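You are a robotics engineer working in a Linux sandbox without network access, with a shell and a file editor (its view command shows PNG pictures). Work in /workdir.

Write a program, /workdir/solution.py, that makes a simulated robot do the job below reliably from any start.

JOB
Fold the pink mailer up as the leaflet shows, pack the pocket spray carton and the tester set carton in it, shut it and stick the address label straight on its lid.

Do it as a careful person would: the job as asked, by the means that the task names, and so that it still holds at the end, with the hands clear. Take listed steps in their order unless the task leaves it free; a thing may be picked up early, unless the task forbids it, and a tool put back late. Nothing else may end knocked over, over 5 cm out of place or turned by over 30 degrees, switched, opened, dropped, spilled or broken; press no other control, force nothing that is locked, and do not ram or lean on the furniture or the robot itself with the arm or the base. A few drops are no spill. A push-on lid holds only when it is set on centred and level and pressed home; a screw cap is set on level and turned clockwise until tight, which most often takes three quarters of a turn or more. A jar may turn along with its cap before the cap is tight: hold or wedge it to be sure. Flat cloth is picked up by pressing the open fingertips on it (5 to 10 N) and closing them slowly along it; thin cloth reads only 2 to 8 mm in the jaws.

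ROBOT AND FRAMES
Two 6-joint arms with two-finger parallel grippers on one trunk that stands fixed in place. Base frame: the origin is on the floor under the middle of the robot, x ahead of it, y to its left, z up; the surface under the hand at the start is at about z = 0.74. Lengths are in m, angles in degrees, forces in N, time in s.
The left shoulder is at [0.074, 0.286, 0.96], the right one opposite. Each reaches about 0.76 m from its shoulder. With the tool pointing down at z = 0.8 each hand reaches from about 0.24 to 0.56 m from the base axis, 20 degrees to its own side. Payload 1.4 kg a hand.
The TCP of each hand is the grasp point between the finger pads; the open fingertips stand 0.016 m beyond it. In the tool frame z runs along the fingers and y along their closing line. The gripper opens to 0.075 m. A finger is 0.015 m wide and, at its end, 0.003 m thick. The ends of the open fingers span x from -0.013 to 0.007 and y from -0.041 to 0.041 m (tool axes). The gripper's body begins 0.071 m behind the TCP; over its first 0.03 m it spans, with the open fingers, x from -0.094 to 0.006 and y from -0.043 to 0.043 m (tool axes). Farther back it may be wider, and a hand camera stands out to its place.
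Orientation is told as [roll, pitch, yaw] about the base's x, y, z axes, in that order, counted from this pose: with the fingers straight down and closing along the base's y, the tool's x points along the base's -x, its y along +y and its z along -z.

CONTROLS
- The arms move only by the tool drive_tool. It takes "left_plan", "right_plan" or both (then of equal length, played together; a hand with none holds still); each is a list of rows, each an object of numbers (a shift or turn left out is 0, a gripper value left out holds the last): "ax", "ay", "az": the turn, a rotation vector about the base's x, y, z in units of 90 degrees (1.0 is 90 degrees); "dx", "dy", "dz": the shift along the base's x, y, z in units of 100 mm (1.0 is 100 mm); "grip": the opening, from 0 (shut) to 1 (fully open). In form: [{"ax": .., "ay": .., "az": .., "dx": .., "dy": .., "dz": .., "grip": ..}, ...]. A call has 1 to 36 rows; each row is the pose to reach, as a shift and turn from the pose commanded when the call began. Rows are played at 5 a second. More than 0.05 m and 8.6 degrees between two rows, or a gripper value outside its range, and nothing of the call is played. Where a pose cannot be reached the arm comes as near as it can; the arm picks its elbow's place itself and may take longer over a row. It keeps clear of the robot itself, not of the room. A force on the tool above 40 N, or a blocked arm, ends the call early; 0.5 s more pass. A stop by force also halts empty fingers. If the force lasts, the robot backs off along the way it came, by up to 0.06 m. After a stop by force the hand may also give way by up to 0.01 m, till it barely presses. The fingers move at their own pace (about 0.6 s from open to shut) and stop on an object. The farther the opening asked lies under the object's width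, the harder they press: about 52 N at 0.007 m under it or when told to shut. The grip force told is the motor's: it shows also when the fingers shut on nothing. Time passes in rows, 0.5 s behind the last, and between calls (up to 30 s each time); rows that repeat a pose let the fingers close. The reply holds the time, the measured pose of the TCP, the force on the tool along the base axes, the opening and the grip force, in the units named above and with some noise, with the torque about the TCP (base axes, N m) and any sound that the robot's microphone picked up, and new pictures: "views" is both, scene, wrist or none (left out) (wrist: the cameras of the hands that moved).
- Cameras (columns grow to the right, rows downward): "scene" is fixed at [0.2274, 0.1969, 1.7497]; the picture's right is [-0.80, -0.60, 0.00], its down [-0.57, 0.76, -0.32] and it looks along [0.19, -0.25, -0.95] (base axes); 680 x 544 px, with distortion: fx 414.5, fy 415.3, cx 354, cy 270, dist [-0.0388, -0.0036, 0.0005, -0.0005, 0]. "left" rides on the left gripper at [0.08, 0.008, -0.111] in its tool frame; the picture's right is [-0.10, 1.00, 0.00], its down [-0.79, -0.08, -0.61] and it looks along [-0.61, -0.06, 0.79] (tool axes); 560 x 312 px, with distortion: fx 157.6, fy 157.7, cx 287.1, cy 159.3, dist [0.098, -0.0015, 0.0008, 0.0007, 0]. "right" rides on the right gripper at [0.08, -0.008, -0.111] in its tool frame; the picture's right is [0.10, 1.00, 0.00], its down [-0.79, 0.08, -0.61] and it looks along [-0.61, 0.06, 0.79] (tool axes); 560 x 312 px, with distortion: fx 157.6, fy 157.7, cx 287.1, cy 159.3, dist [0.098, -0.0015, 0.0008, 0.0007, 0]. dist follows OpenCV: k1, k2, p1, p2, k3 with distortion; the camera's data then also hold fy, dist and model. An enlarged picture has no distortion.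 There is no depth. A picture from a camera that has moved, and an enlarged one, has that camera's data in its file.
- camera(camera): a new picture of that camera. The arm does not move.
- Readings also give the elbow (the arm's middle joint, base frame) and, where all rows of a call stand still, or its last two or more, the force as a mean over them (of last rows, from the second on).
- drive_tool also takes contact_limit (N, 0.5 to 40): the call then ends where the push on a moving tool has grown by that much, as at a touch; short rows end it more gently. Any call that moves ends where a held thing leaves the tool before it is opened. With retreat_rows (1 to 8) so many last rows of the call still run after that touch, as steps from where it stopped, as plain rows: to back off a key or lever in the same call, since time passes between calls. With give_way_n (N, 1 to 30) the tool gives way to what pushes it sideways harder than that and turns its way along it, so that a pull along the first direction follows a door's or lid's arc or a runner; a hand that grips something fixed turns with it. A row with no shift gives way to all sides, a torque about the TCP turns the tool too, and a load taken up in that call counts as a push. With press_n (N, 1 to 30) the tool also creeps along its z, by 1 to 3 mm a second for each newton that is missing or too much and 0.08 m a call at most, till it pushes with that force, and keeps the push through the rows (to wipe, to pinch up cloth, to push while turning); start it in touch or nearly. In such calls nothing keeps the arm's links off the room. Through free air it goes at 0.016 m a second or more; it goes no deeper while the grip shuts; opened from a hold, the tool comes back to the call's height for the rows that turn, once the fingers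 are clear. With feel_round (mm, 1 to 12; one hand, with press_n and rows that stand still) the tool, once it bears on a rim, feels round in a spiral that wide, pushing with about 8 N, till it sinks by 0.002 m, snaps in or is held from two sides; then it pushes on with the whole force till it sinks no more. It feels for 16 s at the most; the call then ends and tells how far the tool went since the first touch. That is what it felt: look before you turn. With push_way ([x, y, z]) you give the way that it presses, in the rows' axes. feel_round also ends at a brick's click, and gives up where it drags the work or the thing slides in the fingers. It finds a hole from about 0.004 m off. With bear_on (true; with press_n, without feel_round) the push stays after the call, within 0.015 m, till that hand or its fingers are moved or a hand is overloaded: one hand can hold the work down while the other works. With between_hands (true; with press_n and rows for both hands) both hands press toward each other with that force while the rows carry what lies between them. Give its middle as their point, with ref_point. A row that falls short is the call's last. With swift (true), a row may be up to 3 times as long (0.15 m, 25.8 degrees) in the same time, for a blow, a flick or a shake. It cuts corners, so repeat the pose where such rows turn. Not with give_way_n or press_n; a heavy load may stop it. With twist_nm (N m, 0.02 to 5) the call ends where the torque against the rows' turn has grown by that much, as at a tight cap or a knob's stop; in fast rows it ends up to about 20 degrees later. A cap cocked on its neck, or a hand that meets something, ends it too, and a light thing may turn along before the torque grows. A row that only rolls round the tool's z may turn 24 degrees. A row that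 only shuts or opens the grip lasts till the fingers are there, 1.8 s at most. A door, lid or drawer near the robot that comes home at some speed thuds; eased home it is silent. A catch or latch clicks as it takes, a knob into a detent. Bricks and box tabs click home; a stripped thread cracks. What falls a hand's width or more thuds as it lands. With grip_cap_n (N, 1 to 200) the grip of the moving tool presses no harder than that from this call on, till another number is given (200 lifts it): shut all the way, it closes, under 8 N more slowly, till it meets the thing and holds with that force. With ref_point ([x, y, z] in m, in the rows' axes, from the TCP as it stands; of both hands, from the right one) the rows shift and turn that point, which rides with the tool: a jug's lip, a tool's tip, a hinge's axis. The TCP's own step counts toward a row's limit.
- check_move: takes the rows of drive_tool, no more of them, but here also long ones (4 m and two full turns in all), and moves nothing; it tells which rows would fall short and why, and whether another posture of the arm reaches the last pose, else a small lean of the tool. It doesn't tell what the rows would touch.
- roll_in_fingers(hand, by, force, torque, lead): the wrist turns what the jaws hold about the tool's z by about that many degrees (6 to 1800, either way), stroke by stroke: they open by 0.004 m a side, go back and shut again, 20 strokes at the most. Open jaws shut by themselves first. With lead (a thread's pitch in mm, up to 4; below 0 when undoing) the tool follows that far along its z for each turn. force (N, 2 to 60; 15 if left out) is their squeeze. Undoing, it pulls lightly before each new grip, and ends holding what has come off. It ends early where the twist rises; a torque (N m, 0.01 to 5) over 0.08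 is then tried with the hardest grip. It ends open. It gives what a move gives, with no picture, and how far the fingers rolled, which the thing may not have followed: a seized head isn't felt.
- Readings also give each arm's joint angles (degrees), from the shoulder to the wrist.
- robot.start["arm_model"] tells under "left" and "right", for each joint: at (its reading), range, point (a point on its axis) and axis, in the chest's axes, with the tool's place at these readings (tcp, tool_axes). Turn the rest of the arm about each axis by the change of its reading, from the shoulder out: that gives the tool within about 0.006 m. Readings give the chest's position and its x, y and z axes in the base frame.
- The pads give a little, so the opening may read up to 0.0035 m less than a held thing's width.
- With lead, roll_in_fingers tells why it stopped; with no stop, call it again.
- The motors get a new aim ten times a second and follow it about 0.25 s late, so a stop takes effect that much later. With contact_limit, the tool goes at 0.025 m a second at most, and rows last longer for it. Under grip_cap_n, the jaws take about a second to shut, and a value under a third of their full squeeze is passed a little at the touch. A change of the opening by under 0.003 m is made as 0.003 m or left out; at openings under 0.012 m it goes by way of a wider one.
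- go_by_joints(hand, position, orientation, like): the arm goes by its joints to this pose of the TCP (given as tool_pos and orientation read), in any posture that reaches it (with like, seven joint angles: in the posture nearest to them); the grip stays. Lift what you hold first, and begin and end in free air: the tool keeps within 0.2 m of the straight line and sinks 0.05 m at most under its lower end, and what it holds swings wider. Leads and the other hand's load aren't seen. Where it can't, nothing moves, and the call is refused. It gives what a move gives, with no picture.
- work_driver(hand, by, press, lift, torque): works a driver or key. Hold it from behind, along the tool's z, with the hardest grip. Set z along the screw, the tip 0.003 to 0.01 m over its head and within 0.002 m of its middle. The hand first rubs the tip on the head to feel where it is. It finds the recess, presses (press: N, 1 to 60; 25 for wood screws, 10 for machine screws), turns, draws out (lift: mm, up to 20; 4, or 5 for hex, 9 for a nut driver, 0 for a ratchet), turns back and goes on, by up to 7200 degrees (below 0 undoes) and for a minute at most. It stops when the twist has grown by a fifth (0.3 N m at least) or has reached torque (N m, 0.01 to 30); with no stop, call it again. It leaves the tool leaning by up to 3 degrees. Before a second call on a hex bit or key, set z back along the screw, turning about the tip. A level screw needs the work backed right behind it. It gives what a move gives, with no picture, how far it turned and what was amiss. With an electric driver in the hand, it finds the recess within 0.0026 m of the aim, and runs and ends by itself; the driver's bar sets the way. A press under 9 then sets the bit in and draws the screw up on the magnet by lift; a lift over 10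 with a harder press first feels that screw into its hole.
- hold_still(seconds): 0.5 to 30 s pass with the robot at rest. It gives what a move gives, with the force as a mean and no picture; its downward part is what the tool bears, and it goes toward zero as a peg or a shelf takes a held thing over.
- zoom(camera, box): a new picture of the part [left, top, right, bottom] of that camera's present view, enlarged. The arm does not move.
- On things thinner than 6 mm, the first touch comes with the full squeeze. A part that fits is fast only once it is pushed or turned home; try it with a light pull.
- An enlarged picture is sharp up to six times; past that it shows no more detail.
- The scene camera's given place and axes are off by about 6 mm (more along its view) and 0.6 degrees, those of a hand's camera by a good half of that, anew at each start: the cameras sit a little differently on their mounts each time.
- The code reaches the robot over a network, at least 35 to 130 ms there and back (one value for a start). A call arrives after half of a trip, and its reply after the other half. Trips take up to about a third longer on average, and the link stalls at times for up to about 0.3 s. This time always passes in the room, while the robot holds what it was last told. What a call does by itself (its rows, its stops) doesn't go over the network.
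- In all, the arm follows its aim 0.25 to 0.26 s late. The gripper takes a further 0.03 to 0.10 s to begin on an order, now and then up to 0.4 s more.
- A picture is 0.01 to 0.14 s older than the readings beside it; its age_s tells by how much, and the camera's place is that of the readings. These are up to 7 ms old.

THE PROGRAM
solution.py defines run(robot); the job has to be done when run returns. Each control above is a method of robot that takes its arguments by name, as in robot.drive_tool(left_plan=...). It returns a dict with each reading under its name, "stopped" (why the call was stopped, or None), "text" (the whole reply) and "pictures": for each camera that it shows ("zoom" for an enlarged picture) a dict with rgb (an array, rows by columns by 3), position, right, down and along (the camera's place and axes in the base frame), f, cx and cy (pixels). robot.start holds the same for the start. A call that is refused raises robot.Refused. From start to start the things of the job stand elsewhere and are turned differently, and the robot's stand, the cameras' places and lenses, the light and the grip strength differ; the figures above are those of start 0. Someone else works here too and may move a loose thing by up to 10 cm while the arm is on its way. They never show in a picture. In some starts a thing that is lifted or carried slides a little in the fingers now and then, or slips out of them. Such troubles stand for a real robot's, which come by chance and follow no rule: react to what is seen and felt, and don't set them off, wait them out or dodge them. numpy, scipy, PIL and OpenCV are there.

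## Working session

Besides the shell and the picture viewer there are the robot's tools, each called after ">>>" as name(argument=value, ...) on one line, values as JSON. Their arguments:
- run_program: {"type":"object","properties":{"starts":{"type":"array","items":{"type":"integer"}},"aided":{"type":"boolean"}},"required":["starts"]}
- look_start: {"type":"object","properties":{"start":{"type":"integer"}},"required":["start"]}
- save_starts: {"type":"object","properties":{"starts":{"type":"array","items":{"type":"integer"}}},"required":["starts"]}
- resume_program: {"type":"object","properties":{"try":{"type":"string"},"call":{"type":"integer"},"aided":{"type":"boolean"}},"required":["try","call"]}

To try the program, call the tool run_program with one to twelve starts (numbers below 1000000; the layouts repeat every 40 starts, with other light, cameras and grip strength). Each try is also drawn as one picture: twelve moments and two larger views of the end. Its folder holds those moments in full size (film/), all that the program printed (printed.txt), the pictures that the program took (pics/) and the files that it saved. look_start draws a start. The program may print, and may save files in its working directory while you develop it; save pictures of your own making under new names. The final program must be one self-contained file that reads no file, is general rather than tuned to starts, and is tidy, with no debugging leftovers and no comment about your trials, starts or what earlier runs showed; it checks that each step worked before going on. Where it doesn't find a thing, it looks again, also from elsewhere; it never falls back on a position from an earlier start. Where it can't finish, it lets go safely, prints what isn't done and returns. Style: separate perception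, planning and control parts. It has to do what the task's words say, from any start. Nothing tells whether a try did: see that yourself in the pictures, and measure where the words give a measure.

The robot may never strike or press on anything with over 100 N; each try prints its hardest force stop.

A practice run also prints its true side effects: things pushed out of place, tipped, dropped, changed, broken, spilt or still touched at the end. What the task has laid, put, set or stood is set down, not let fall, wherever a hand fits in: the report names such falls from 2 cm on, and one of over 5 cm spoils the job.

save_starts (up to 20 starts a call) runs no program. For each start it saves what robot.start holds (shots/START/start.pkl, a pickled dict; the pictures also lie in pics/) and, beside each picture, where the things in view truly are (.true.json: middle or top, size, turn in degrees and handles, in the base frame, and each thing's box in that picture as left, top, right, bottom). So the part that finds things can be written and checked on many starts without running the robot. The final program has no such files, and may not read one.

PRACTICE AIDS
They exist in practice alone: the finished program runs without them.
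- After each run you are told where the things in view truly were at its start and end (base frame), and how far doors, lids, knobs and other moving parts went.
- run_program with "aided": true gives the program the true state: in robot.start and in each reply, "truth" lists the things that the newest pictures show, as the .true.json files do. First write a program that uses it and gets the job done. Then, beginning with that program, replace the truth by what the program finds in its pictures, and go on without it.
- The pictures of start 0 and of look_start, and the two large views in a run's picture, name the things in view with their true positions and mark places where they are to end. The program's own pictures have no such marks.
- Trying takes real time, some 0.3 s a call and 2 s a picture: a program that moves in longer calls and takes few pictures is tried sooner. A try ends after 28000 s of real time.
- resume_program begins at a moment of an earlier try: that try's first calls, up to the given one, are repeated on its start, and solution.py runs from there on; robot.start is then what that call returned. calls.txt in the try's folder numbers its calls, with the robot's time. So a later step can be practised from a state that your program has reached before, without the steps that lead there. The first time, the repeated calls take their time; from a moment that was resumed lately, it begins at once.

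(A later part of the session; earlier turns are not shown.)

>>> resume_program(try="051_start11", call=238, aided=true)

```text
start 11: the program crashed; ended at 568 s after 6 calls; force stops 0; side effects: none; picture: runs/052_start11/film.png
truly, at the start (base frame, m): pink mailer middle [0.407, -0.054, 0.741], turned 8.0 degrees; pocket spray carton middle [0.256, 0.326, 0.749], turned 38.0 degrees; pink mailer inside top [0.406, -0.05, 0.742], turned 8.0 degrees; tester set carton middle [0.409, 0.368, 0.748], turned -105.0 degrees; address label middle [0.333, -0.275, 0.815], turned -90.0 degrees; pink mailer left front ear middle [0.313, -0.148, 0.741], turned to -0.0 degrees (shut 90.0, open 0.0); pink mailer left outer wall middle [0.292, -0.071, 0.741], turned to -0.0 degrees (shut 90.0, open 0.0); pink mailer left wall top middle [0.26, -0.076, 0.741], turned to -0.0 degrees (shut 90.0, open 0.0); label feeder middle [0.376, -0.275, 0.777], turned -90.0 degrees; pink mailer left inner wall middle [0.229, -0.08, 0.741], turned to -0.0 degrees (shut 90.0, open 0.0); pink mailer front wall middle [0.419, -0.133, 0.741], turned to -0.0 degrees (shut 90.0, open 0.0); pink mailer left back ear middle [0.29, 0.009, 0.741], turned to 0.0 degrees (shut 90.0, open 0.0); pink mailer left lid wing middle [0.286, 0.09, 0.741], turned to 0.0 degrees (shut 90.0, open 0.0); pink mailer tuck flap middle [0.373, 0.179, 0.741], turned to -0.0 degrees (shut 90.0, open 0.0); pink mailer lid middle [0.384, 0.104, 0.741], turned to -0.0 degrees (shut 90.0, open 0.0); pink mailer back wall middle [0.395, 0.026, 0.741], turned to -0.0 degrees (shut 90.0, open 0.0)
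truly, at the end (base frame, m): pink mailer middle [0.403, 0.047, 0.741], turned -90.0 degrees; pocket spray carton middle [0.256, 0.326, 0.749], turned 38.0 degrees; pink mailer inside top [0.407, 0.047, 0.742], turned -90.0 degrees; tester set carton middle [0.409, 0.368, 0.748], turned -105.0 degrees; address label middle [0.333, -0.275, 0.815], turned -90.0 degrees; pink mailer left outer wall middle [0.403, 0.134, 0.771], turned to 89.5 degrees (shut 90.0, open 0.0); pink mailer left wall top middle [0.403, 0.132, 0.8], turned to 83.7 degrees (shut 90.0, open 0.0); pink mailer left inner wall middle [0.403, 0.128, 0.772], turned to 95.5 degrees (shut 90.0, open 0.0); pink mailer left lid wing middle [0.454, 0.146, 0.85], turned to 0.4 degrees (shut 90.0, open 0.0); label feeder middle [0.376, -0.275, 0.777], turned -90.0 degrees; pink mailer front wall middle [0.351, 0.047, 0.77], turned to 89.6 degrees (shut 90.0, open 0.0); pink mailer back wall middle [0.455, 0.047, 0.771], turned to 89.3 degrees (shut 90.0, open 0.0); pink mailer lid middle [0.455, 0.047, 0.85], turned to 1.1 degrees (shut 90.0, open 0.0); pink mailer tuck flap middle [0.454, 0.047, 0.925], turned to 0.5 degrees (shut 90.0, open 0.0); pink mailer right inner wall middle [0.403, -0.034, 0.771], turned to 88.1 degrees (shut 90.0, open 0.0); pink mailer right wall top middle [0.403, -0.037, 0.8], turned to 91.2 degrees (shut 90.0, open 0.0)
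truly, parts that move: pink mailer left front ear turns from 90 (shut) to 0 (open) degrees: -0 at the start, -0 to -0 on the way, -0 at the end; pink mailer left outer wall turns from 90 (shut) to 0 (open) degrees: -0 at the start, -0 to 89.5 on the way, 89.5 at the end; pink mailer left wall top turns from 90 (shut) to 0 (open) degrees: -0 at the start, -0 to 83.7 on the way, 83.7 at the end; pink mailer left inner wall turns from 90 (shut) to 0 (open) degrees: -0 at the start, -0 to 95.5 on the way, 95.5 at the end; pink mailer front wall turns from 90 (shut) to 0 (open) degrees: -0 at the start, -0 to 89.6 on the way, 89.6 at the end; pink mailer left back ear turns from 90 (shut) to 0 (open) degrees: 0 at the start, 0 to 0 on the way, 0 at the end; pink mailer left lid wing turns from 90 (shut) to 0 (open) degrees: 0 at the start, 0 to 0.4 on the way, 0.4 at the end; pink mailer tuck flap turns from 90 (shut) to 0 (open) degrees: -0 at the start, -0 to 0.5 on the way, 0.5 at the end
!! ["left hand short: row 4 (row 4: the arm would meet the robot's body; short by 0.007 m and 0.0 degrees)"]
pack: box[0 0 0]y0 
Traceback (most recent call last):
  File "solution.py", line 1353, in run
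    job.pack(name, floor)
    ~~~~~~~~^^^^^^^^^^^^^
  File "solution.py", line 1305, in wrapped
    try: return _f(*a, **k)
                ~~^^^^^^^^^
  File "solution.py", line 1238, in pack
    self.go(hand, grip)
    ~~~~~~~^^^^^^^^^^^^
  File "solution.py", line 1142, in go
    raise Failure(f'the {hand} hand was stopped on its way')
<run_path>.Failure: the left hand was stopped on its way
```

```bash
cd /workdir && ls && wc -l src/*.py src_old/*.py dev/*.py && cat src/a_base.py src/b_arm.py
```

```text
dev
pics
runs
shots
solution.py
src
src_old
start0
   169 src/a_base.py
   134 src/b_arm.py
   326 src/c_see.py
   100 src/e_plan.py
   207 src/f_moves.py
   185 src/g_ctrl.py
   126 src/h_job.py
   161 src_old/a_base.py
    91 src_old/b_arm.py
   326 src_old/c_see.py
   193 src_old/d_ctrl.py
    69 src_old/e_plan.py
   394 src_old/f_job.py
    25 dev/e1.py
    18 dev/e2.py
     9 dev/ed.py
     3 dev/env.py
    98 dev/harness.py
     8 dev/lay.py
    97 dev/lib0.py
    10 dev/mk.py
    12 dev/mont.py
    33 dev/off.py
    20 dev/rect.py
    20 dev/x1.py
    32 dev/x2.py
    24 dev/x3.py
     5 dev/x4.py
    18 dev/x5.py
    22 dev/x6.py
    32 dev/x7.py
  2967 total
"""Fold the pink mailer, pack both cartons, shut it and stick the label on its lid.

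All lengths inside the program are millimetres and all angles degrees.
Mailer axes: u to the right, v from the front wall towards the lid, w upwards.
"""
import cv2
import numpy as np
from scipy.spatial.transform import Rotation

# ============================================================== geometry

TABLE = 740.0
HANDS = ('left', 'right')
SIDE = {'left': 1, 'right': -1}
OTHER = {'left': 'right', 'right': 'left'}
MARK = {'left': '-', 'right': '+'}
DOWN = np.diag([-1.0, 1.0, -1.0])


class Failure(Exception):
    """A step that could not be made to work."""


def vec(*parts):
    return np.array(parts, float)


def unit(v):
    v = np.asarray(v, float)
    return v / np.linalg.norm(v)


def sind(angle):
    return np.sin(np.radians(angle))


def cosd(angle):
    return np.cos(np.radians(angle))


def wrap(angle, period=360):
    return (angle + period / 2) % period - period / 2


def turn(rotvec):
    """Rotation matrix of a rotation vector given in degrees."""
    return cv2.Rodrigues(np.radians(np.asarray(rotvec, float)))[0]


def turn_of(matrix):
    return Rotation.from_matrix(matrix).as_rotvec(degrees=True)


def pose(position=(0, 0, 0), rotation=np.eye(3)):
    out = np.eye(4)
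    out[:3, :3], out[:3, 3] = rotation, position
    return out


def about(point, rotvec):
    """The rigid motion that turns about an axis through a point."""
    rotation = turn(rotvec)
    return pose(point - rotation @ point, rotation)


def flat_pose(x, y, yaw):
    return pose((x, y, TABLE), turn((0, 0, yaw)))


def yaw_of(frame):
    return np.degrees(np.arctan2(frame[1, 0], frame[0, 0]))


def inverse(frame):
    return pose(-frame[:3, :3].T @ frame[:3, 3], frame[:3, :3].T)


def apply(frame, points):
    """Points taken into a frame's parent; a stack of frames gives a stack of results."""
    points = np.asarray(points, float)
    origin = frame[..., :3, 3] if frame.ndim == 2 or points.ndim == 1 else frame[..., None, :3, 3]
    return points @ np.swapaxes(frame[..., :3, :3], -1, -2) + origin


def dot(a, b):
    return (a * b).sum(-1)


def arc(centre, radius, first, last, count):
    return [(centre[0] + radius * cosd(a), centre[1] + radius * sind(a))
            for a in np.linspace(first, last, count)]


def along_edges(polygon, spacing):
    """Evenly spaced points on a polygon's edges, with the direction of their edge."""
    points, ways = [], []
    for a, b in zip(polygon, np.roll(polygon, -1, 0)):
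        count = max(1, round(np.linalg.norm(b - a) / spacing))
        points += [a + (b - a) * (k + 0.5) / count for k in range(count)]
        ways += [unit(b - a)] * count
    return np.array(points), np.array(ways)


# ============================================================== the mailer's shape

CARD = 1.6
HALF_U, HALF_V = 87.0, 51.3
WALL = 58.5
EAR_U, WING_U = 84.2, 77.2
TOP_U, INNER_U, FLAP_END = 145.5, 151.4, 208.3
LID_V, TUCK_V, TUCK_END = 109.7, 209.4, 262.5


class Panel:
    """One flat piece of the blank and the crease that joins it to its parent."""

    def __init__(self, parent, pivot, axis, outline):
        self.parent = parent
        self.pivot, self.axis = vec(*pivot, CARD / 2), vec(*axis, 0)
        self.outline = np.array([(u, v, CARD / 2) for u, v in outline])


def mailer_panels():
    """The panels by name; '+' marks those on the +u side and '-' those opposite."""
    def both_sides(half):
        return half + [(-u, v) for u, v in half[::-1]]

    panels = {
        'base': Panel(None, (0, 0), (0, 0), both_sides([(HALF_U, -HALF_V), (HALF_U, HALF_V)])),
        'front': Panel('base', (0, -HALF_V), (-1, 0), both_sides(
            arc((0, -LID_V), 11, 75, 0, 4) + [(85, -LID_V), (85, -HALF_V)])),
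        'back': Panel('base', (0, HALF_V), (1, 0), both_sides([(85, HALF_V), (85, LID_V)])),
        'lid': Panel('back', (0, LID_V), (1, 0), both_sides([(78, LID_V), (78, TUCK_V)])),
        'tuck': Panel('lid', (0, TUCK_V), (1, 0), both_sides(
            [(73, TUCK_V)] + arc((53, TUCK_END - 20), 20, 0, 90, 5)))}
    ear = [(EAR_U, 54), (127, 54), (131.3, 58), (131.3, 92), (106, 107), (EAR_U, 108.5)]
    wing = [(WING_U, 112.5), (86, 114), (92, 116.5), (102, 123.3), (113, 134.7), (122, 146.7),
            (127.3, 155.5), (127.3, 187), (WING_U, 204.5)]
    for mark, s in (('+', 1), ('-', -1)):
        def add(name, parent, outline):
            panels[name + mark] = Panel(parent, (s * outline[0][0], 0), (0, -s),
                                        [(s * u, v) for u, v in outline])

        def strip(u0, v0, u1, v1):
            return [(u0, -v0), (u1, -v1), (u1, v1), (u0, v0)]

        add('front ear', 'front', [(u, -v) for u, v in ear])
        add('back ear', 'back', ear)
        add('outer', 'base', strip(HALF_U, 52.5, TOP_U, 52.5))
        add('top', 'outer' + mark, strip(TOP_U, 48.7, INNER_U, 48.7))
        add('inner', 'top' + mark, strip(INNER_U, 48.3, FLAP_END, 45.5))
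        add('wing', 'lid', wing)
    return panels


PANELS = mailer_panels()
CREASES = [name for name in PANELS if name != 'base']


def panel_frames(base, folds):
    """For each panel, the motion that takes it from the flat blank to its folded place."""
    frames = {'base': base}
    for name in CREASES:
        panel = PANELS[name]
        angle = folds.get(name, 0)
        frames[name] = frames[panel.parent]
        if angle:
            frames[name] = frames[name] @ about(panel.pivot, panel.axis * angle)
    return frames


# ============================================================== the robot's shape

FULL_GAP = 75.0
TIP = vec(1, 0, 16)
WRIST = vec(-44, 0, -166)
SHOULDER = vec(60, 300, 960)
UPPER_ARM, FOREARM, WRIST_LINK, ELBOW_BEND = 264.0, 252.2, 74.0, 13.76
JOINT_RANGE = np.array([[-148, 173], [-88, 118], [2, 175], [-88, 88], [2, 178], [-118, 118]])
UP = vec(0, 0, 1)


def arm_places(hand, joints):
    """Forward kinematics, also for stacks: the elbow, the forearm's end and the tool's pose."""
    s = SIDE[hand]
    swing, lift, elbow, pitch, side, roll = np.moveaxis(np.asarray(joints, float)[..., None], -2, 0)
    out = cosd(swing) * (1, 0, 0) - s * sind(swing) * (0, 1, 0)
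    fore, bend = lift + elbow - ELBOW_BEND, lift + elbow + pitch
    link = out * sind(bend) + UP * cosd(bend)
    knee = SHOULDER * (1, s, 1) + out * (20 + UPPER_ARM * sind(lift)) + UP * UPPER_ARM * cosd(lift)
    end = knee + FOREARM * (out * sind(fore) + UP * cosd(fore))
    z = link * sind(side) + s * cosd(side) * np.cross(UP, out)
    x = out * cosd(bend) - UP * sind(bend)
    x = x * cosd(roll) - s * sind(roll) * np.cross(z, x)
    tool = np.zeros(x.shape[:-1] + (4, 4))
    tool[..., :3, :3] = np.stack([x, np.cross(z, x), z], -1)
    tool[..., :3, 3], tool[..., 3, 3] = end + link * WRIST_LINK - tool[..., :3, :3] @ WRIST, 1
    return knee, end, tool


def tool_pose(hand, joints):
    return arm_places(hand, joints)[2]


def joints_for(hand, tool):
    """Inverse kinematics, also for stacks; out of reach, it gives the stretched arm."""
    s = SIDE[hand]
    wrist = apply(tool, WRIST) - SHOULDER * (1, s, 1)
    out = wrist * (1, 1, 0) / np.hypot(wrist[..., :1], wrist[..., 1:2])
    z = tool[..., :3, 2]
    bend = np.degrees(np.arctan2(dot(z, out), z[..., 2])) % 360
    far = dot(wrist, out) - 20 - WRIST_LINK * sind(bend)
    high = wrist[..., 2] - WRIST_LINK * cosd(bend)
    spread = (far ** 2 + high ** 2 - UPPER_ARM ** 2 - FOREARM ** 2) / (2 * UPPER_ARM * FOREARM)
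    knee = np.arccos(np.clip(spread, -1, 1))
    lift = np.degrees(np.arctan2(far, high)
                      - np.arctan2(FOREARM * np.sin(knee), UPPER_ARM + FOREARM * np.cos(knee)))
    elbow = np.degrees(knee) + ELBOW_BEND
    x = out * cosd(bend)[..., None] - UP * sind(bend)[..., None]
    side = np.arccos(np.clip(s * dot(z, np.cross(UP, out)), -1, 1))
    roll = np.arctan2(dot(tool[..., :3, 0], np.cross(z, x)), dot(tool[..., :3, 0], x))
    return np.stack([-s * np.degrees(np.arctan2(out[..., 1], out[..., 0])), lift, elbow,
                     bend - lift - elbow, np.degrees(side), -s * np.degrees(roll)], -1)


def joint_room(hand, tool):
    """Degrees left before the first joint meets its end, or the arm is stretched."""
    joints = joints_for(hand, tool)
    ends = np.minimum(joints - JOINT_RANGE[:, 0], JOINT_RANGE[:, 1] - joints).min(-1)
    return np.minimum(ends, joints[..., 2] - ELBOW_BEND - 8)


def pointing(way, camera):
    """Tool axes with the fingers along `way` and the hand's camera on the side of `camera`."""
    z = unit(way)
    x = unit(np.asarray(camera, float) - z * (z @ camera))
    return np.stack([x, np.cross(z, x), z], 1)


def lean(hand, inward=0.0, forward=0.0, yaw=0.0):
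    """Tool axes with the fingers tilted from straight down towards the middle and ahead."""
    s = SIDE[hand]
    return turn((-s * inward, 0, 0)) @ turn((0, -forward, 0)) @ turn((0, 0, s * yaw)) @ DOWN


def within_reach(hand, tool, room=8):
    """The pose, drawn towards the arm's own place as far as is needed to reach it."""
    way = unit((vec(300, SIDE[hand] * 280, 0) - tool[:3, 3]) * (1, 1, 0))
    options = [pose(way * shift) @ tool for shift in range(0, 300, 10)]
    return next((option for option in options if joint_room(hand, option) >= room), options[-1])


def tip_at(point, rotation, across=0.0):
    """The tool pose with the fingertips at a point, or the spot `across` from their middle."""
    return pose(point - rotation @ (TIP + (0, across, 0)), rotation)


def tip_slopes(hand, joints):
    """How the fingertips move with each joint, in metres per radian."""
    tips = apply(tool_pose(hand, joints + np.eye(7, 6) * 0.01), TIP)
    return (tips[:6] - tips[6]).T / np.radians(0.01) / 1000


def within_range(joints, room=3):
    return np.clip(joints, JOINT_RANGE[:, 0] + room, JOINT_RANGE[:, 1] - room)


def hand_balls(gap):
    """Balls (x, y, z, radius) in tool axes that fill the hand and its camera."""
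    finger = [(1, 12, 5.5), (-3, 0, 8), (-4, -15, 11), (-22, -16, 10), (-8, -36, 14),
              (-36, -36, 14), (-9, -55, 16), (-42, -55, 16), (-78, -55, 15)]
    wide = max(43, gap / 2 + 28) - 15
    return np.array(
        [(x, s * (gap / 2 + radius * (0.4 - z / 110)), z, radius)
         for x, z, radius in finger for s in (1, -1)]
        + [(x, y, -73, 16) for x in (-80, -56, -32, -8) for y in (-wide, 0, wide)]
        + [(-44, 0, -105, 31), (-44, 0, -132, 31), (*WRIST, 46),
           (25, 0, -100, 12), (55, 0, -112, 12), (85, 0, -118, 24)])


def arm_balls(hand, tools, on_hand):
    """For a stack of tool poses, the centres and radii of balls that fill hand and forearm."""
    knee, end, _ = arm_places(hand, joints_for(hand, tools))
    forearm = end[:, None] + (knee - end)[:, None] * np.linspace(0, 1, 6)[:, None]
    return (np.concatenate([apply(tools, on_hand[:, :3]), forearm], 1),
            np.append(on_hand[:, 3], [42] * 6))


class Stop:
    """A point on a hand's way: pose, opening, the force to exert, speed to it and rest there."""

    def __init__(self, tool=None, gap=None, push=(0, 0, 0), speed=120.0, rest=0.0):
        self.tool, self.gap, self.push = tool, gap, np.asarray(push, float)
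        self.speed, self.rest = speed, rest

    def but(self, **changes):
        return Stop(**{**vars(self), **changes})

    def placed(self, frame):
        return self.but(tool=frame @ self.tool, push=frame[:3, :3] @ self.push)

    def moved(self, shift, **changes):
        return self.but(tool=pose(shift) @ self.tool, **changes)
```

```bash
cd /workdir && cat src/e_plan.py src/f_moves.py
```

```text
# ============================================================== planning: room to move

MARGIN = 22.0
GUARD_BALL = (-44, 0, -75, 58)


class Block:
    """A box in the room; `frame` is at its middle."""

    def __init__(self, frame, size):
        self.frame, self.size = frame, vec(*size)

    @classmethod
    def standing(cls, place, size):
        return cls(place @ pose(UP * size[2] / 2), size)

    def distance(self, points):
        beyond = abs(apply(inverse(self.frame), points)) - self.size / 2
        return np.linalg.norm(np.maximum(beyond, 0), axis=-1) + np.minimum(beyond.max(-1), 0)


TABLE_TOP = Block(pose((500, 0, TABLE - 200)), (3000, 3000, 400))
TRUNK = Block(pose((0, 0, 660)), (290, 1200, 400))


def mailer_blocks(base, folds):
    blocks = []
    for name, frame in panel_frames(base, folds).items():
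        low, high = PANELS[name].outline.min(0), PANELS[name].outline.max(0)
        blocks.append(Block(frame @ pose((low + high) / 2), high - low + UP * CARD))
    return blocks


class Room:
    """What one arm must keep clear of: blocks, the robot's trunk and the other arm."""

    def __init__(self, hand, on_hand, blocks, other=None):
        self.hand, self.blocks, self.other = hand, blocks, other
        self.on_hand = np.vstack([GUARD_BALL, on_hand])

    def clearances(self, tools):
        """For each pose of a stack, the distance to each thing."""
        centres, radii = arm_balls(self.hand, tools, self.on_hand)
        found = [(block.distance(centres[:, 1:]) - radii[1:]).min(1) for block in self.blocks]
        found.append((TRUNK.distance(centres) - radii).min(1) + MARGIN / 2)
        if self.other:
            apart = np.linalg.norm(centres[:, :, None] - self.other[0][0], axis=-1)
            found.append((apart - radii[:, None] - self.other[1]).min((1, 2)))
        return np.stack(found, 1)


def by_joints(hand, corners):
    """Tool poses close together on straight lines in joint space through the corners."""
    joints = [corners[0]]
    for start, end in zip(corners, corners[1:]):
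        tips = apply(tool_pose(hand, [start, end]), TIP)
        count = int(max(abs(end - start).max() / 6.5, np.linalg.norm(tips[1] - tips[0]) / 32)) + 1
        joints += list(np.linspace(start, end, count + 1)[1:])
    return tool_pose(hand, joints)


def ways_out(hand, tool, height):
    """Joint-space corners of a few ways from a pose up to a height over the table."""
    tip, ways = apply(tool, TIP), []
    for aside in (vec(0, 0, 0), tool[:3, 2] * -60, vec(-70, 0, 0), vec(-20, SIDE[hand] * 100, 0)):
        rise = max(0.0, TABLE + height - tip[2] - aside[2])
        shifts = [aside + UP * rise * part for part in np.linspace(0, 1, int(rise / 55) + 2)]
        joints = joints_for(hand, np.array([pose(shift) @ tool for shift in shifts]))
        corners = [joints_for(hand, tool), *within_range(joints, 5)]
        ways.append([corner for k, corner in enumerate(corners)
                     if k == 0 or abs(corner - corners[k - 1]).max() > 0.01])
    return ways


def plan_travel(room, start, goal):
    """Paths of tool poses from start to goal, the clear and short ones first."""
    hand, options = room.hand, []
    ends = room.clearances(np.array([start, goal]))
    for height in (0, 60, 110, 180, 260):
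        for out in ways_out(hand, start, height):
            for back in ways_out(hand, goal, height):
                path = by_joints(hand, out + back[::-1])
                steps = np.linalg.norm(np.diff(apply(path, [TIP, WRIST]), axis=0), axis=2).max(1)
                gone = np.append(0, np.cumsum(steps))[:, None]
                needed = np.minimum(np.minimum(ends[0] + gone / 6, ends[1] + (gone[-1] - gone) / 6),
                                    MARGIN) - 3
                lack = max(0.0, (needed - room.clearances(path)).max())
                options.append((lack * 200 + gone[-1, 0], lack, path[1:]))
        if sum(lack == 0 for _, lack, _ in options) >= 3:
            break
    return [path for _, _, path in sorted(options, key=lambda option: option[0])]


def between(start, goal, part, middle=vec(0, 0, 0)):
    """A pose of the mailer on the way between two others."""
    here, there = apply(start, middle), apply(goal, middle)
    return (pose((there - here) * part)
            @ about(here, UP * wrap(yaw_of(goal) - yaw_of(start)) * part) @ start)


# ============================================================== planning: the folds
# These ways are lists of stops in the mailer's axes.

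LID_LEFT, LID_AWAY = 0.0, -90.0
LANDING = 14
UPRIGHT = {'front': 89, 'back': 89}
GRIPS = {'front': ('front', 45, 38, 40), 'lid': ('back', 50, 138, 40), 'wing': ('back', 64, 112, 70)}


class Hinge:
    """A place on a crease, from which points are named by radius and angle."""

    def __init__(self, name, station=0.0, folds=UPRIGHT):
        panel = PANELS[name]
        frame = panel_frames(np.eye(4), folds)[panel.parent]
        self.origin = apply(frame, panel.pivot + abs(panel.axis) * station)
        self.up = frame[:3, 2]
        self.out = frame[:3, :3] @ np.cross(UP, panel.axis)

    def ray(self, angle):
        return self.out * cosd(angle) + self.up * sind(angle)

    def at(self, radius, angle, behind=0.0):
        """The point on the flap when folded to `angle`, or so far off its outer face."""
        return self.origin + radius * self.ray(angle) + behind * self.ray(angle - 90)

    def press(self, radius, angle, rotation, moment=0.0, behind=4.0, **more):
        """Shut fingertips that push the flap to `angle` against its crease's moment (N mm)."""
        return touch(self.at(radius, angle, behind), rotation,
                     push=self.ray(angle + 90) * moment / radius, **{'speed': 70, **more})


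def stance(hand, inward=0.0, forward=0.0, yaw=0.0, facing=LID_AWAY):
    """A lean of the tool in the axes of a mailer that faces a given way."""
    return turn((0, 0, -facing)) @ lean(hand, inward, forward, yaw)


def touch(point, rotation, gap=0.0, across=0.0, **more):
    return Stop(tip_at(point, rotation, across), gap, **more)


def press_on(point, rotation, force):
    """Come down gently on a point and push."""
    down = touch(point, rotation, speed=LANDING)
    return [down.moved(UP * 14), down, down.but(push=UP * -force)]


def pinch_way(hand, place, angle):
    """Take the front wall, or the lid by its top or a wing, and hold it upright."""
    crease, station, radius, inward = GRIPS[place]
    hinge = Hinge(crease, -SIDE[hand] * station)

    def grip(at, gap, forward=0, **more):
        return touch(hinge.at(radius, at), stance(hand, inward, forward, -90), gap, **more)

    around = grip(angle - 2, 60 if crease == 'back' else 40, speed=80)
    away = {'front': UP * 45, 'lid': UP * 90, 'wing': around.tool[:3, 2] * -85}[place]
    first = grip(angle - 1, around.gap, 8 * (place == 'lid')).moved(away)
    return [first, around, grip(90, 30, speed=60), grip(90, 0, rest=0.4), grip(90, 0, push=UP * -5)]


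def prise_way():
    """Raise the flat lid by a finger's pad set against the tuck flap's edge."""
    hinge, radius, gap = Hinge('back'), TUCK_END - HALF_V, 40

    def pad(point, push=(0, 0, 0), **more):
        return touch(point, stance('left', 6, facing=LID_LEFT), gap, gap / 2, push=push, **more)

    def raised(angle):
        lift = 180 * min(1, angle / 18) / radius
        return pad(hinge.at(radius, angle), lift * hinge.ray(angle + 90) - 5 * hinge.ray(angle),
                   speed=50, rest=2.0 * (angle == 34))

    outside = hinge.at(radius + 9, 0) + UP * 0.5
    return [pad(outside + UP * 14), pad(outside, speed=LANDING), pad(outside, UP * -3),
            pad(hinge.at(radius, 0), UP * -3 - hinge.out * 7, speed=20),
            *map(raised, np.linspace(0, 34, 6)),
            pad(hinge.at(radius + 2, 24), speed=80), pad(hinge.at(radius + 12, 17), speed=80)]


def back_wall_way():
    """Slip under the raised tuck flap and bend the back wall well beyond upright."""
    hinge = Hinge('back')

    def tip(radius, angle, inward, moment=140, **more):
        return hinge.press(radius, angle, stance('left', inward, facing=LID_LEFT), moment, **more)

    return [tip(240, 10, 40, 0, behind=0), tip(222, 1.5, 40, 0, behind=0),
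            tip(200, 2, 40, 0, behind=0), tip(192, 12, 45),
            *(tip(185, angle, 50, speed=100) for angle in range(20, 77, 14)),
            tip(100, 84, 55, speed=100), tip(46, 90, 55, speed=100),
            *(tip(46, angle, 50, speed=40) for angle in (100, 110, 120, 130)),
            tip(46, 138, 45, 160, speed=40, rest=10),
            tip(46, 120, 50, 70), tip(46, 100, 50, 0), tip(46, 70, 50, 0), tip(80, 45, 50, 0)]


def front_wall_way():
    """Slip a pad under the lifted front wall; then bend the wall as far as it goes."""
    hinge, gap = Hinge('front', 35), 22

    def pad(point, inward, push=(0, 0, 0), **more):
        return touch(point, stance('right', inward, facing=LID_LEFT), gap, -gap / 2, push=push, **more)

    def bent(radius, angle, inward=45, moment=150, **more):
        return pad(hinge.at(radius, angle, 1), inward, hinge.ray(angle + 90) * moment / radius,
                   **{'speed': 40, **more})

    under = [pad(hinge.at(85, 0) + UP * 16, 50), pad(hinge.at(72, 0) + UP * 2, 50, speed=40),
             pad(hinge.at(47, 0) + UP * 2, 50, speed=40)]
    return under, [bent(47, 15, 50, 100), bent(47, 30, 50), *(bent(46, a) for a in range(45, 136, 15)),
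                   bent(46, 150, moment=320, rest=15), bent(46, 135, moment=100),
                   bent(46, 120, moment=50), bent(46, 100, moment=0), bent(46, 70, moment=0),
                   bent(90, 55, moment=0, speed=100)]


def ear_way(hand, wall):
    """Push an ear round and far beyond its place, so that it springs back to just there."""
    back = wall == 'back'
    hinge = Hinge(f'{wall} ear{MARK[hand]}', (HALF_V + 26) * (1 if back else -1))

    def tip(angle, moment=45, radius=36, behind=5, **more):
        part = np.clip(angle / 130, 0, 1)
        rotation = stance(hand, 45 + 17 * part, 35 * part if back else 20 - 13 * part)
        return hinge.press(radius, angle, rotation, moment, behind, **more).moved(UP * -8 * part)

    start = tip(0, 0, 38, 22)
    return [start.moved(UP * 45), start, tip(0, 0, 38), *map(tip, range(15, 136, 15)),
            tip(150, rest=8), *(tip(angle, 0) for angle in (130, 110, 90, 70)),
            tip(45, 0, 50).moved(UP * 40)]


def scoop_way(hand):
    """The fingertips go under the lifted side flap. Gives stops and the mailer's lift at each."""
    hinge = Hinge('outer' + MARK[hand], -13)
    lifts = [100, 100, *range(94, 3, -10)]
    radii = [148, *np.interp(lifts[1:], (4, 80, 100), (90, 100, 114))]
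    angles = [-11, *np.interp(lifts[1:], (4, 100), (42, -15))]
    return [hinge.press(radius, angle, stance(hand, 55, 10 + angle / 5), behind=0).moved(UP * lift)
            for radius, angle, lift in zip(radii, angles, lifts)], lifts


def roll_way(hand):
    """Raise the outer wall, roll the inner wall over the ears and squeeze both together."""
    hinge = Hinge('outer' + MARK[hand], -13)

    def inner(inside, height, inward, gap, push=(0, 0), **more):
        return touch(hinge.origin - hinge.out * inside + UP * height, stance(hand, inward, 28), gap,
                     -SIDE[hand] * gap / 2, push=UP * push[1] - hinge.out * push[0], **more)

    return [hinge.press(70, 58, stance(hand, 55, 25), 90), hinge.press(45, 70, stance(hand, 55, 28), 90),
            hinge.press(45, 92, stance(hand, 50, 28), 150),
            inner(-4, 92, 45, 0, (2, 0), speed=70), inner(12, 94, 45, 0, (2.5, -0.5), speed=70),
            inner(28, 86, 35, 30, (2, -1.5), speed=50), inner(38, 66, 22, 54, (1, -2.5), speed=50),
            inner(36, 48, 15, 48, (0, -2.5), speed=40), inner(30, 33, 8, 38, (0, -2), speed=40),
            inner(24, 24, 0, 29, (0, -1), speed=40), inner(15, 22, 0, 19, speed=20),
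            inner(7, 22, 0, 8, speed=20), inner(3, 22, 0, 0, rest=0.6)]


def click_way(hand):
    """Press on the double wall's top, which drives its tab home."""
    way = press_on(vec(-SIDE[hand] * (HALF_U - 3), -3, WALL + CARD), stance(hand, 12, 22, -70), 13)
    return way + [way[1], way[0].moved(UP * 20, speed=100)]


def wing_way(hand):
    hinge = Hinge('wing' + MARK[hand], LID_V + 60)

    def tip(angle, moment=45, radius=38, behind=5, **more):
        rotation = stance(hand, 60, 35 * np.clip(angle / 130, 0, 1))
        return hinge.press(radius, angle, rotation, moment, behind, **more)

    return [tip(0, 0, 75, 32), tip(0, 0, 38, 32), tip(0, 0), *map(tip, range(15, 151, 15)),
            tip(162, rest=8), *(tip(angle, 0) for angle in (140, 115, 90, 65)), tip(45, 0, 70)]


def tuck_way(hand):
    """Crease the tuck flap only so far that it will spring against the front wall."""
    hinge = Hinge('tuck', -SIDE[hand] * 15)

    def tip(angle, moment=120, radius=36, behind=4, **more):
        return hinge.press(radius, angle, stance(hand, 28, 10, -90), moment, behind, **more)

    return [tip(0, 0, 68, 28), tip(0, 0, 38, 28), tip(0, 0, 38), *map(tip, range(15, 91, 15)),
            tip(105, rest=5), *(tip(angle, 0) for angle in (85, 65, 45)), tip(35, 0, 70)]


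def lid_way(hand):
    """One finger leads the tuck flap in behind the front wall, the other presses the lid shut."""
    station = -SIDE[hand] * 5

    def straddle(lid, tuck, gap, forward, push=(0, 0, -2.5)):
        point = Hinge('tuck', station, {**UPRIGHT, 'lid': lid}).at(33, tuck, 1.5)
        return touch(point, stance(hand, 15, forward, -90), gap, -SIDE[hand] * gap / 2,
                     push=push, speed=50)

    def press(angle, gap, force, **more):
        return touch(Hinge('lid', station).at(68, angle, 1.5), stance(hand, 15, 20, -90), gap,
                     SIDE[hand] * gap / 2, push=UP * -force, speed=30, **more)

    first = straddle(0, 52, 56, 10, (0, 0, 0))
    return [first.moved(UP * 20), first, straddle(0, 65, 56, 8, (0, 0, 0)),
            straddle(10, 85, 56, 6, (0, -0.5, -2)), straddle(25, 95, 52, 4), straddle(40, 104, 46, 6),
            straddle(52, 112, 40, 14), straddle(60, 112, 38, 20), straddle(68, 110, 38, 24),
            press(68, 60, 3), press(80, 70, 4), press(90, 70, 5), press(90, 70, 10, rest=8),
            press(90, 70, 0), press(90, 70, 0).moved(UP * 70, speed=100)]
```

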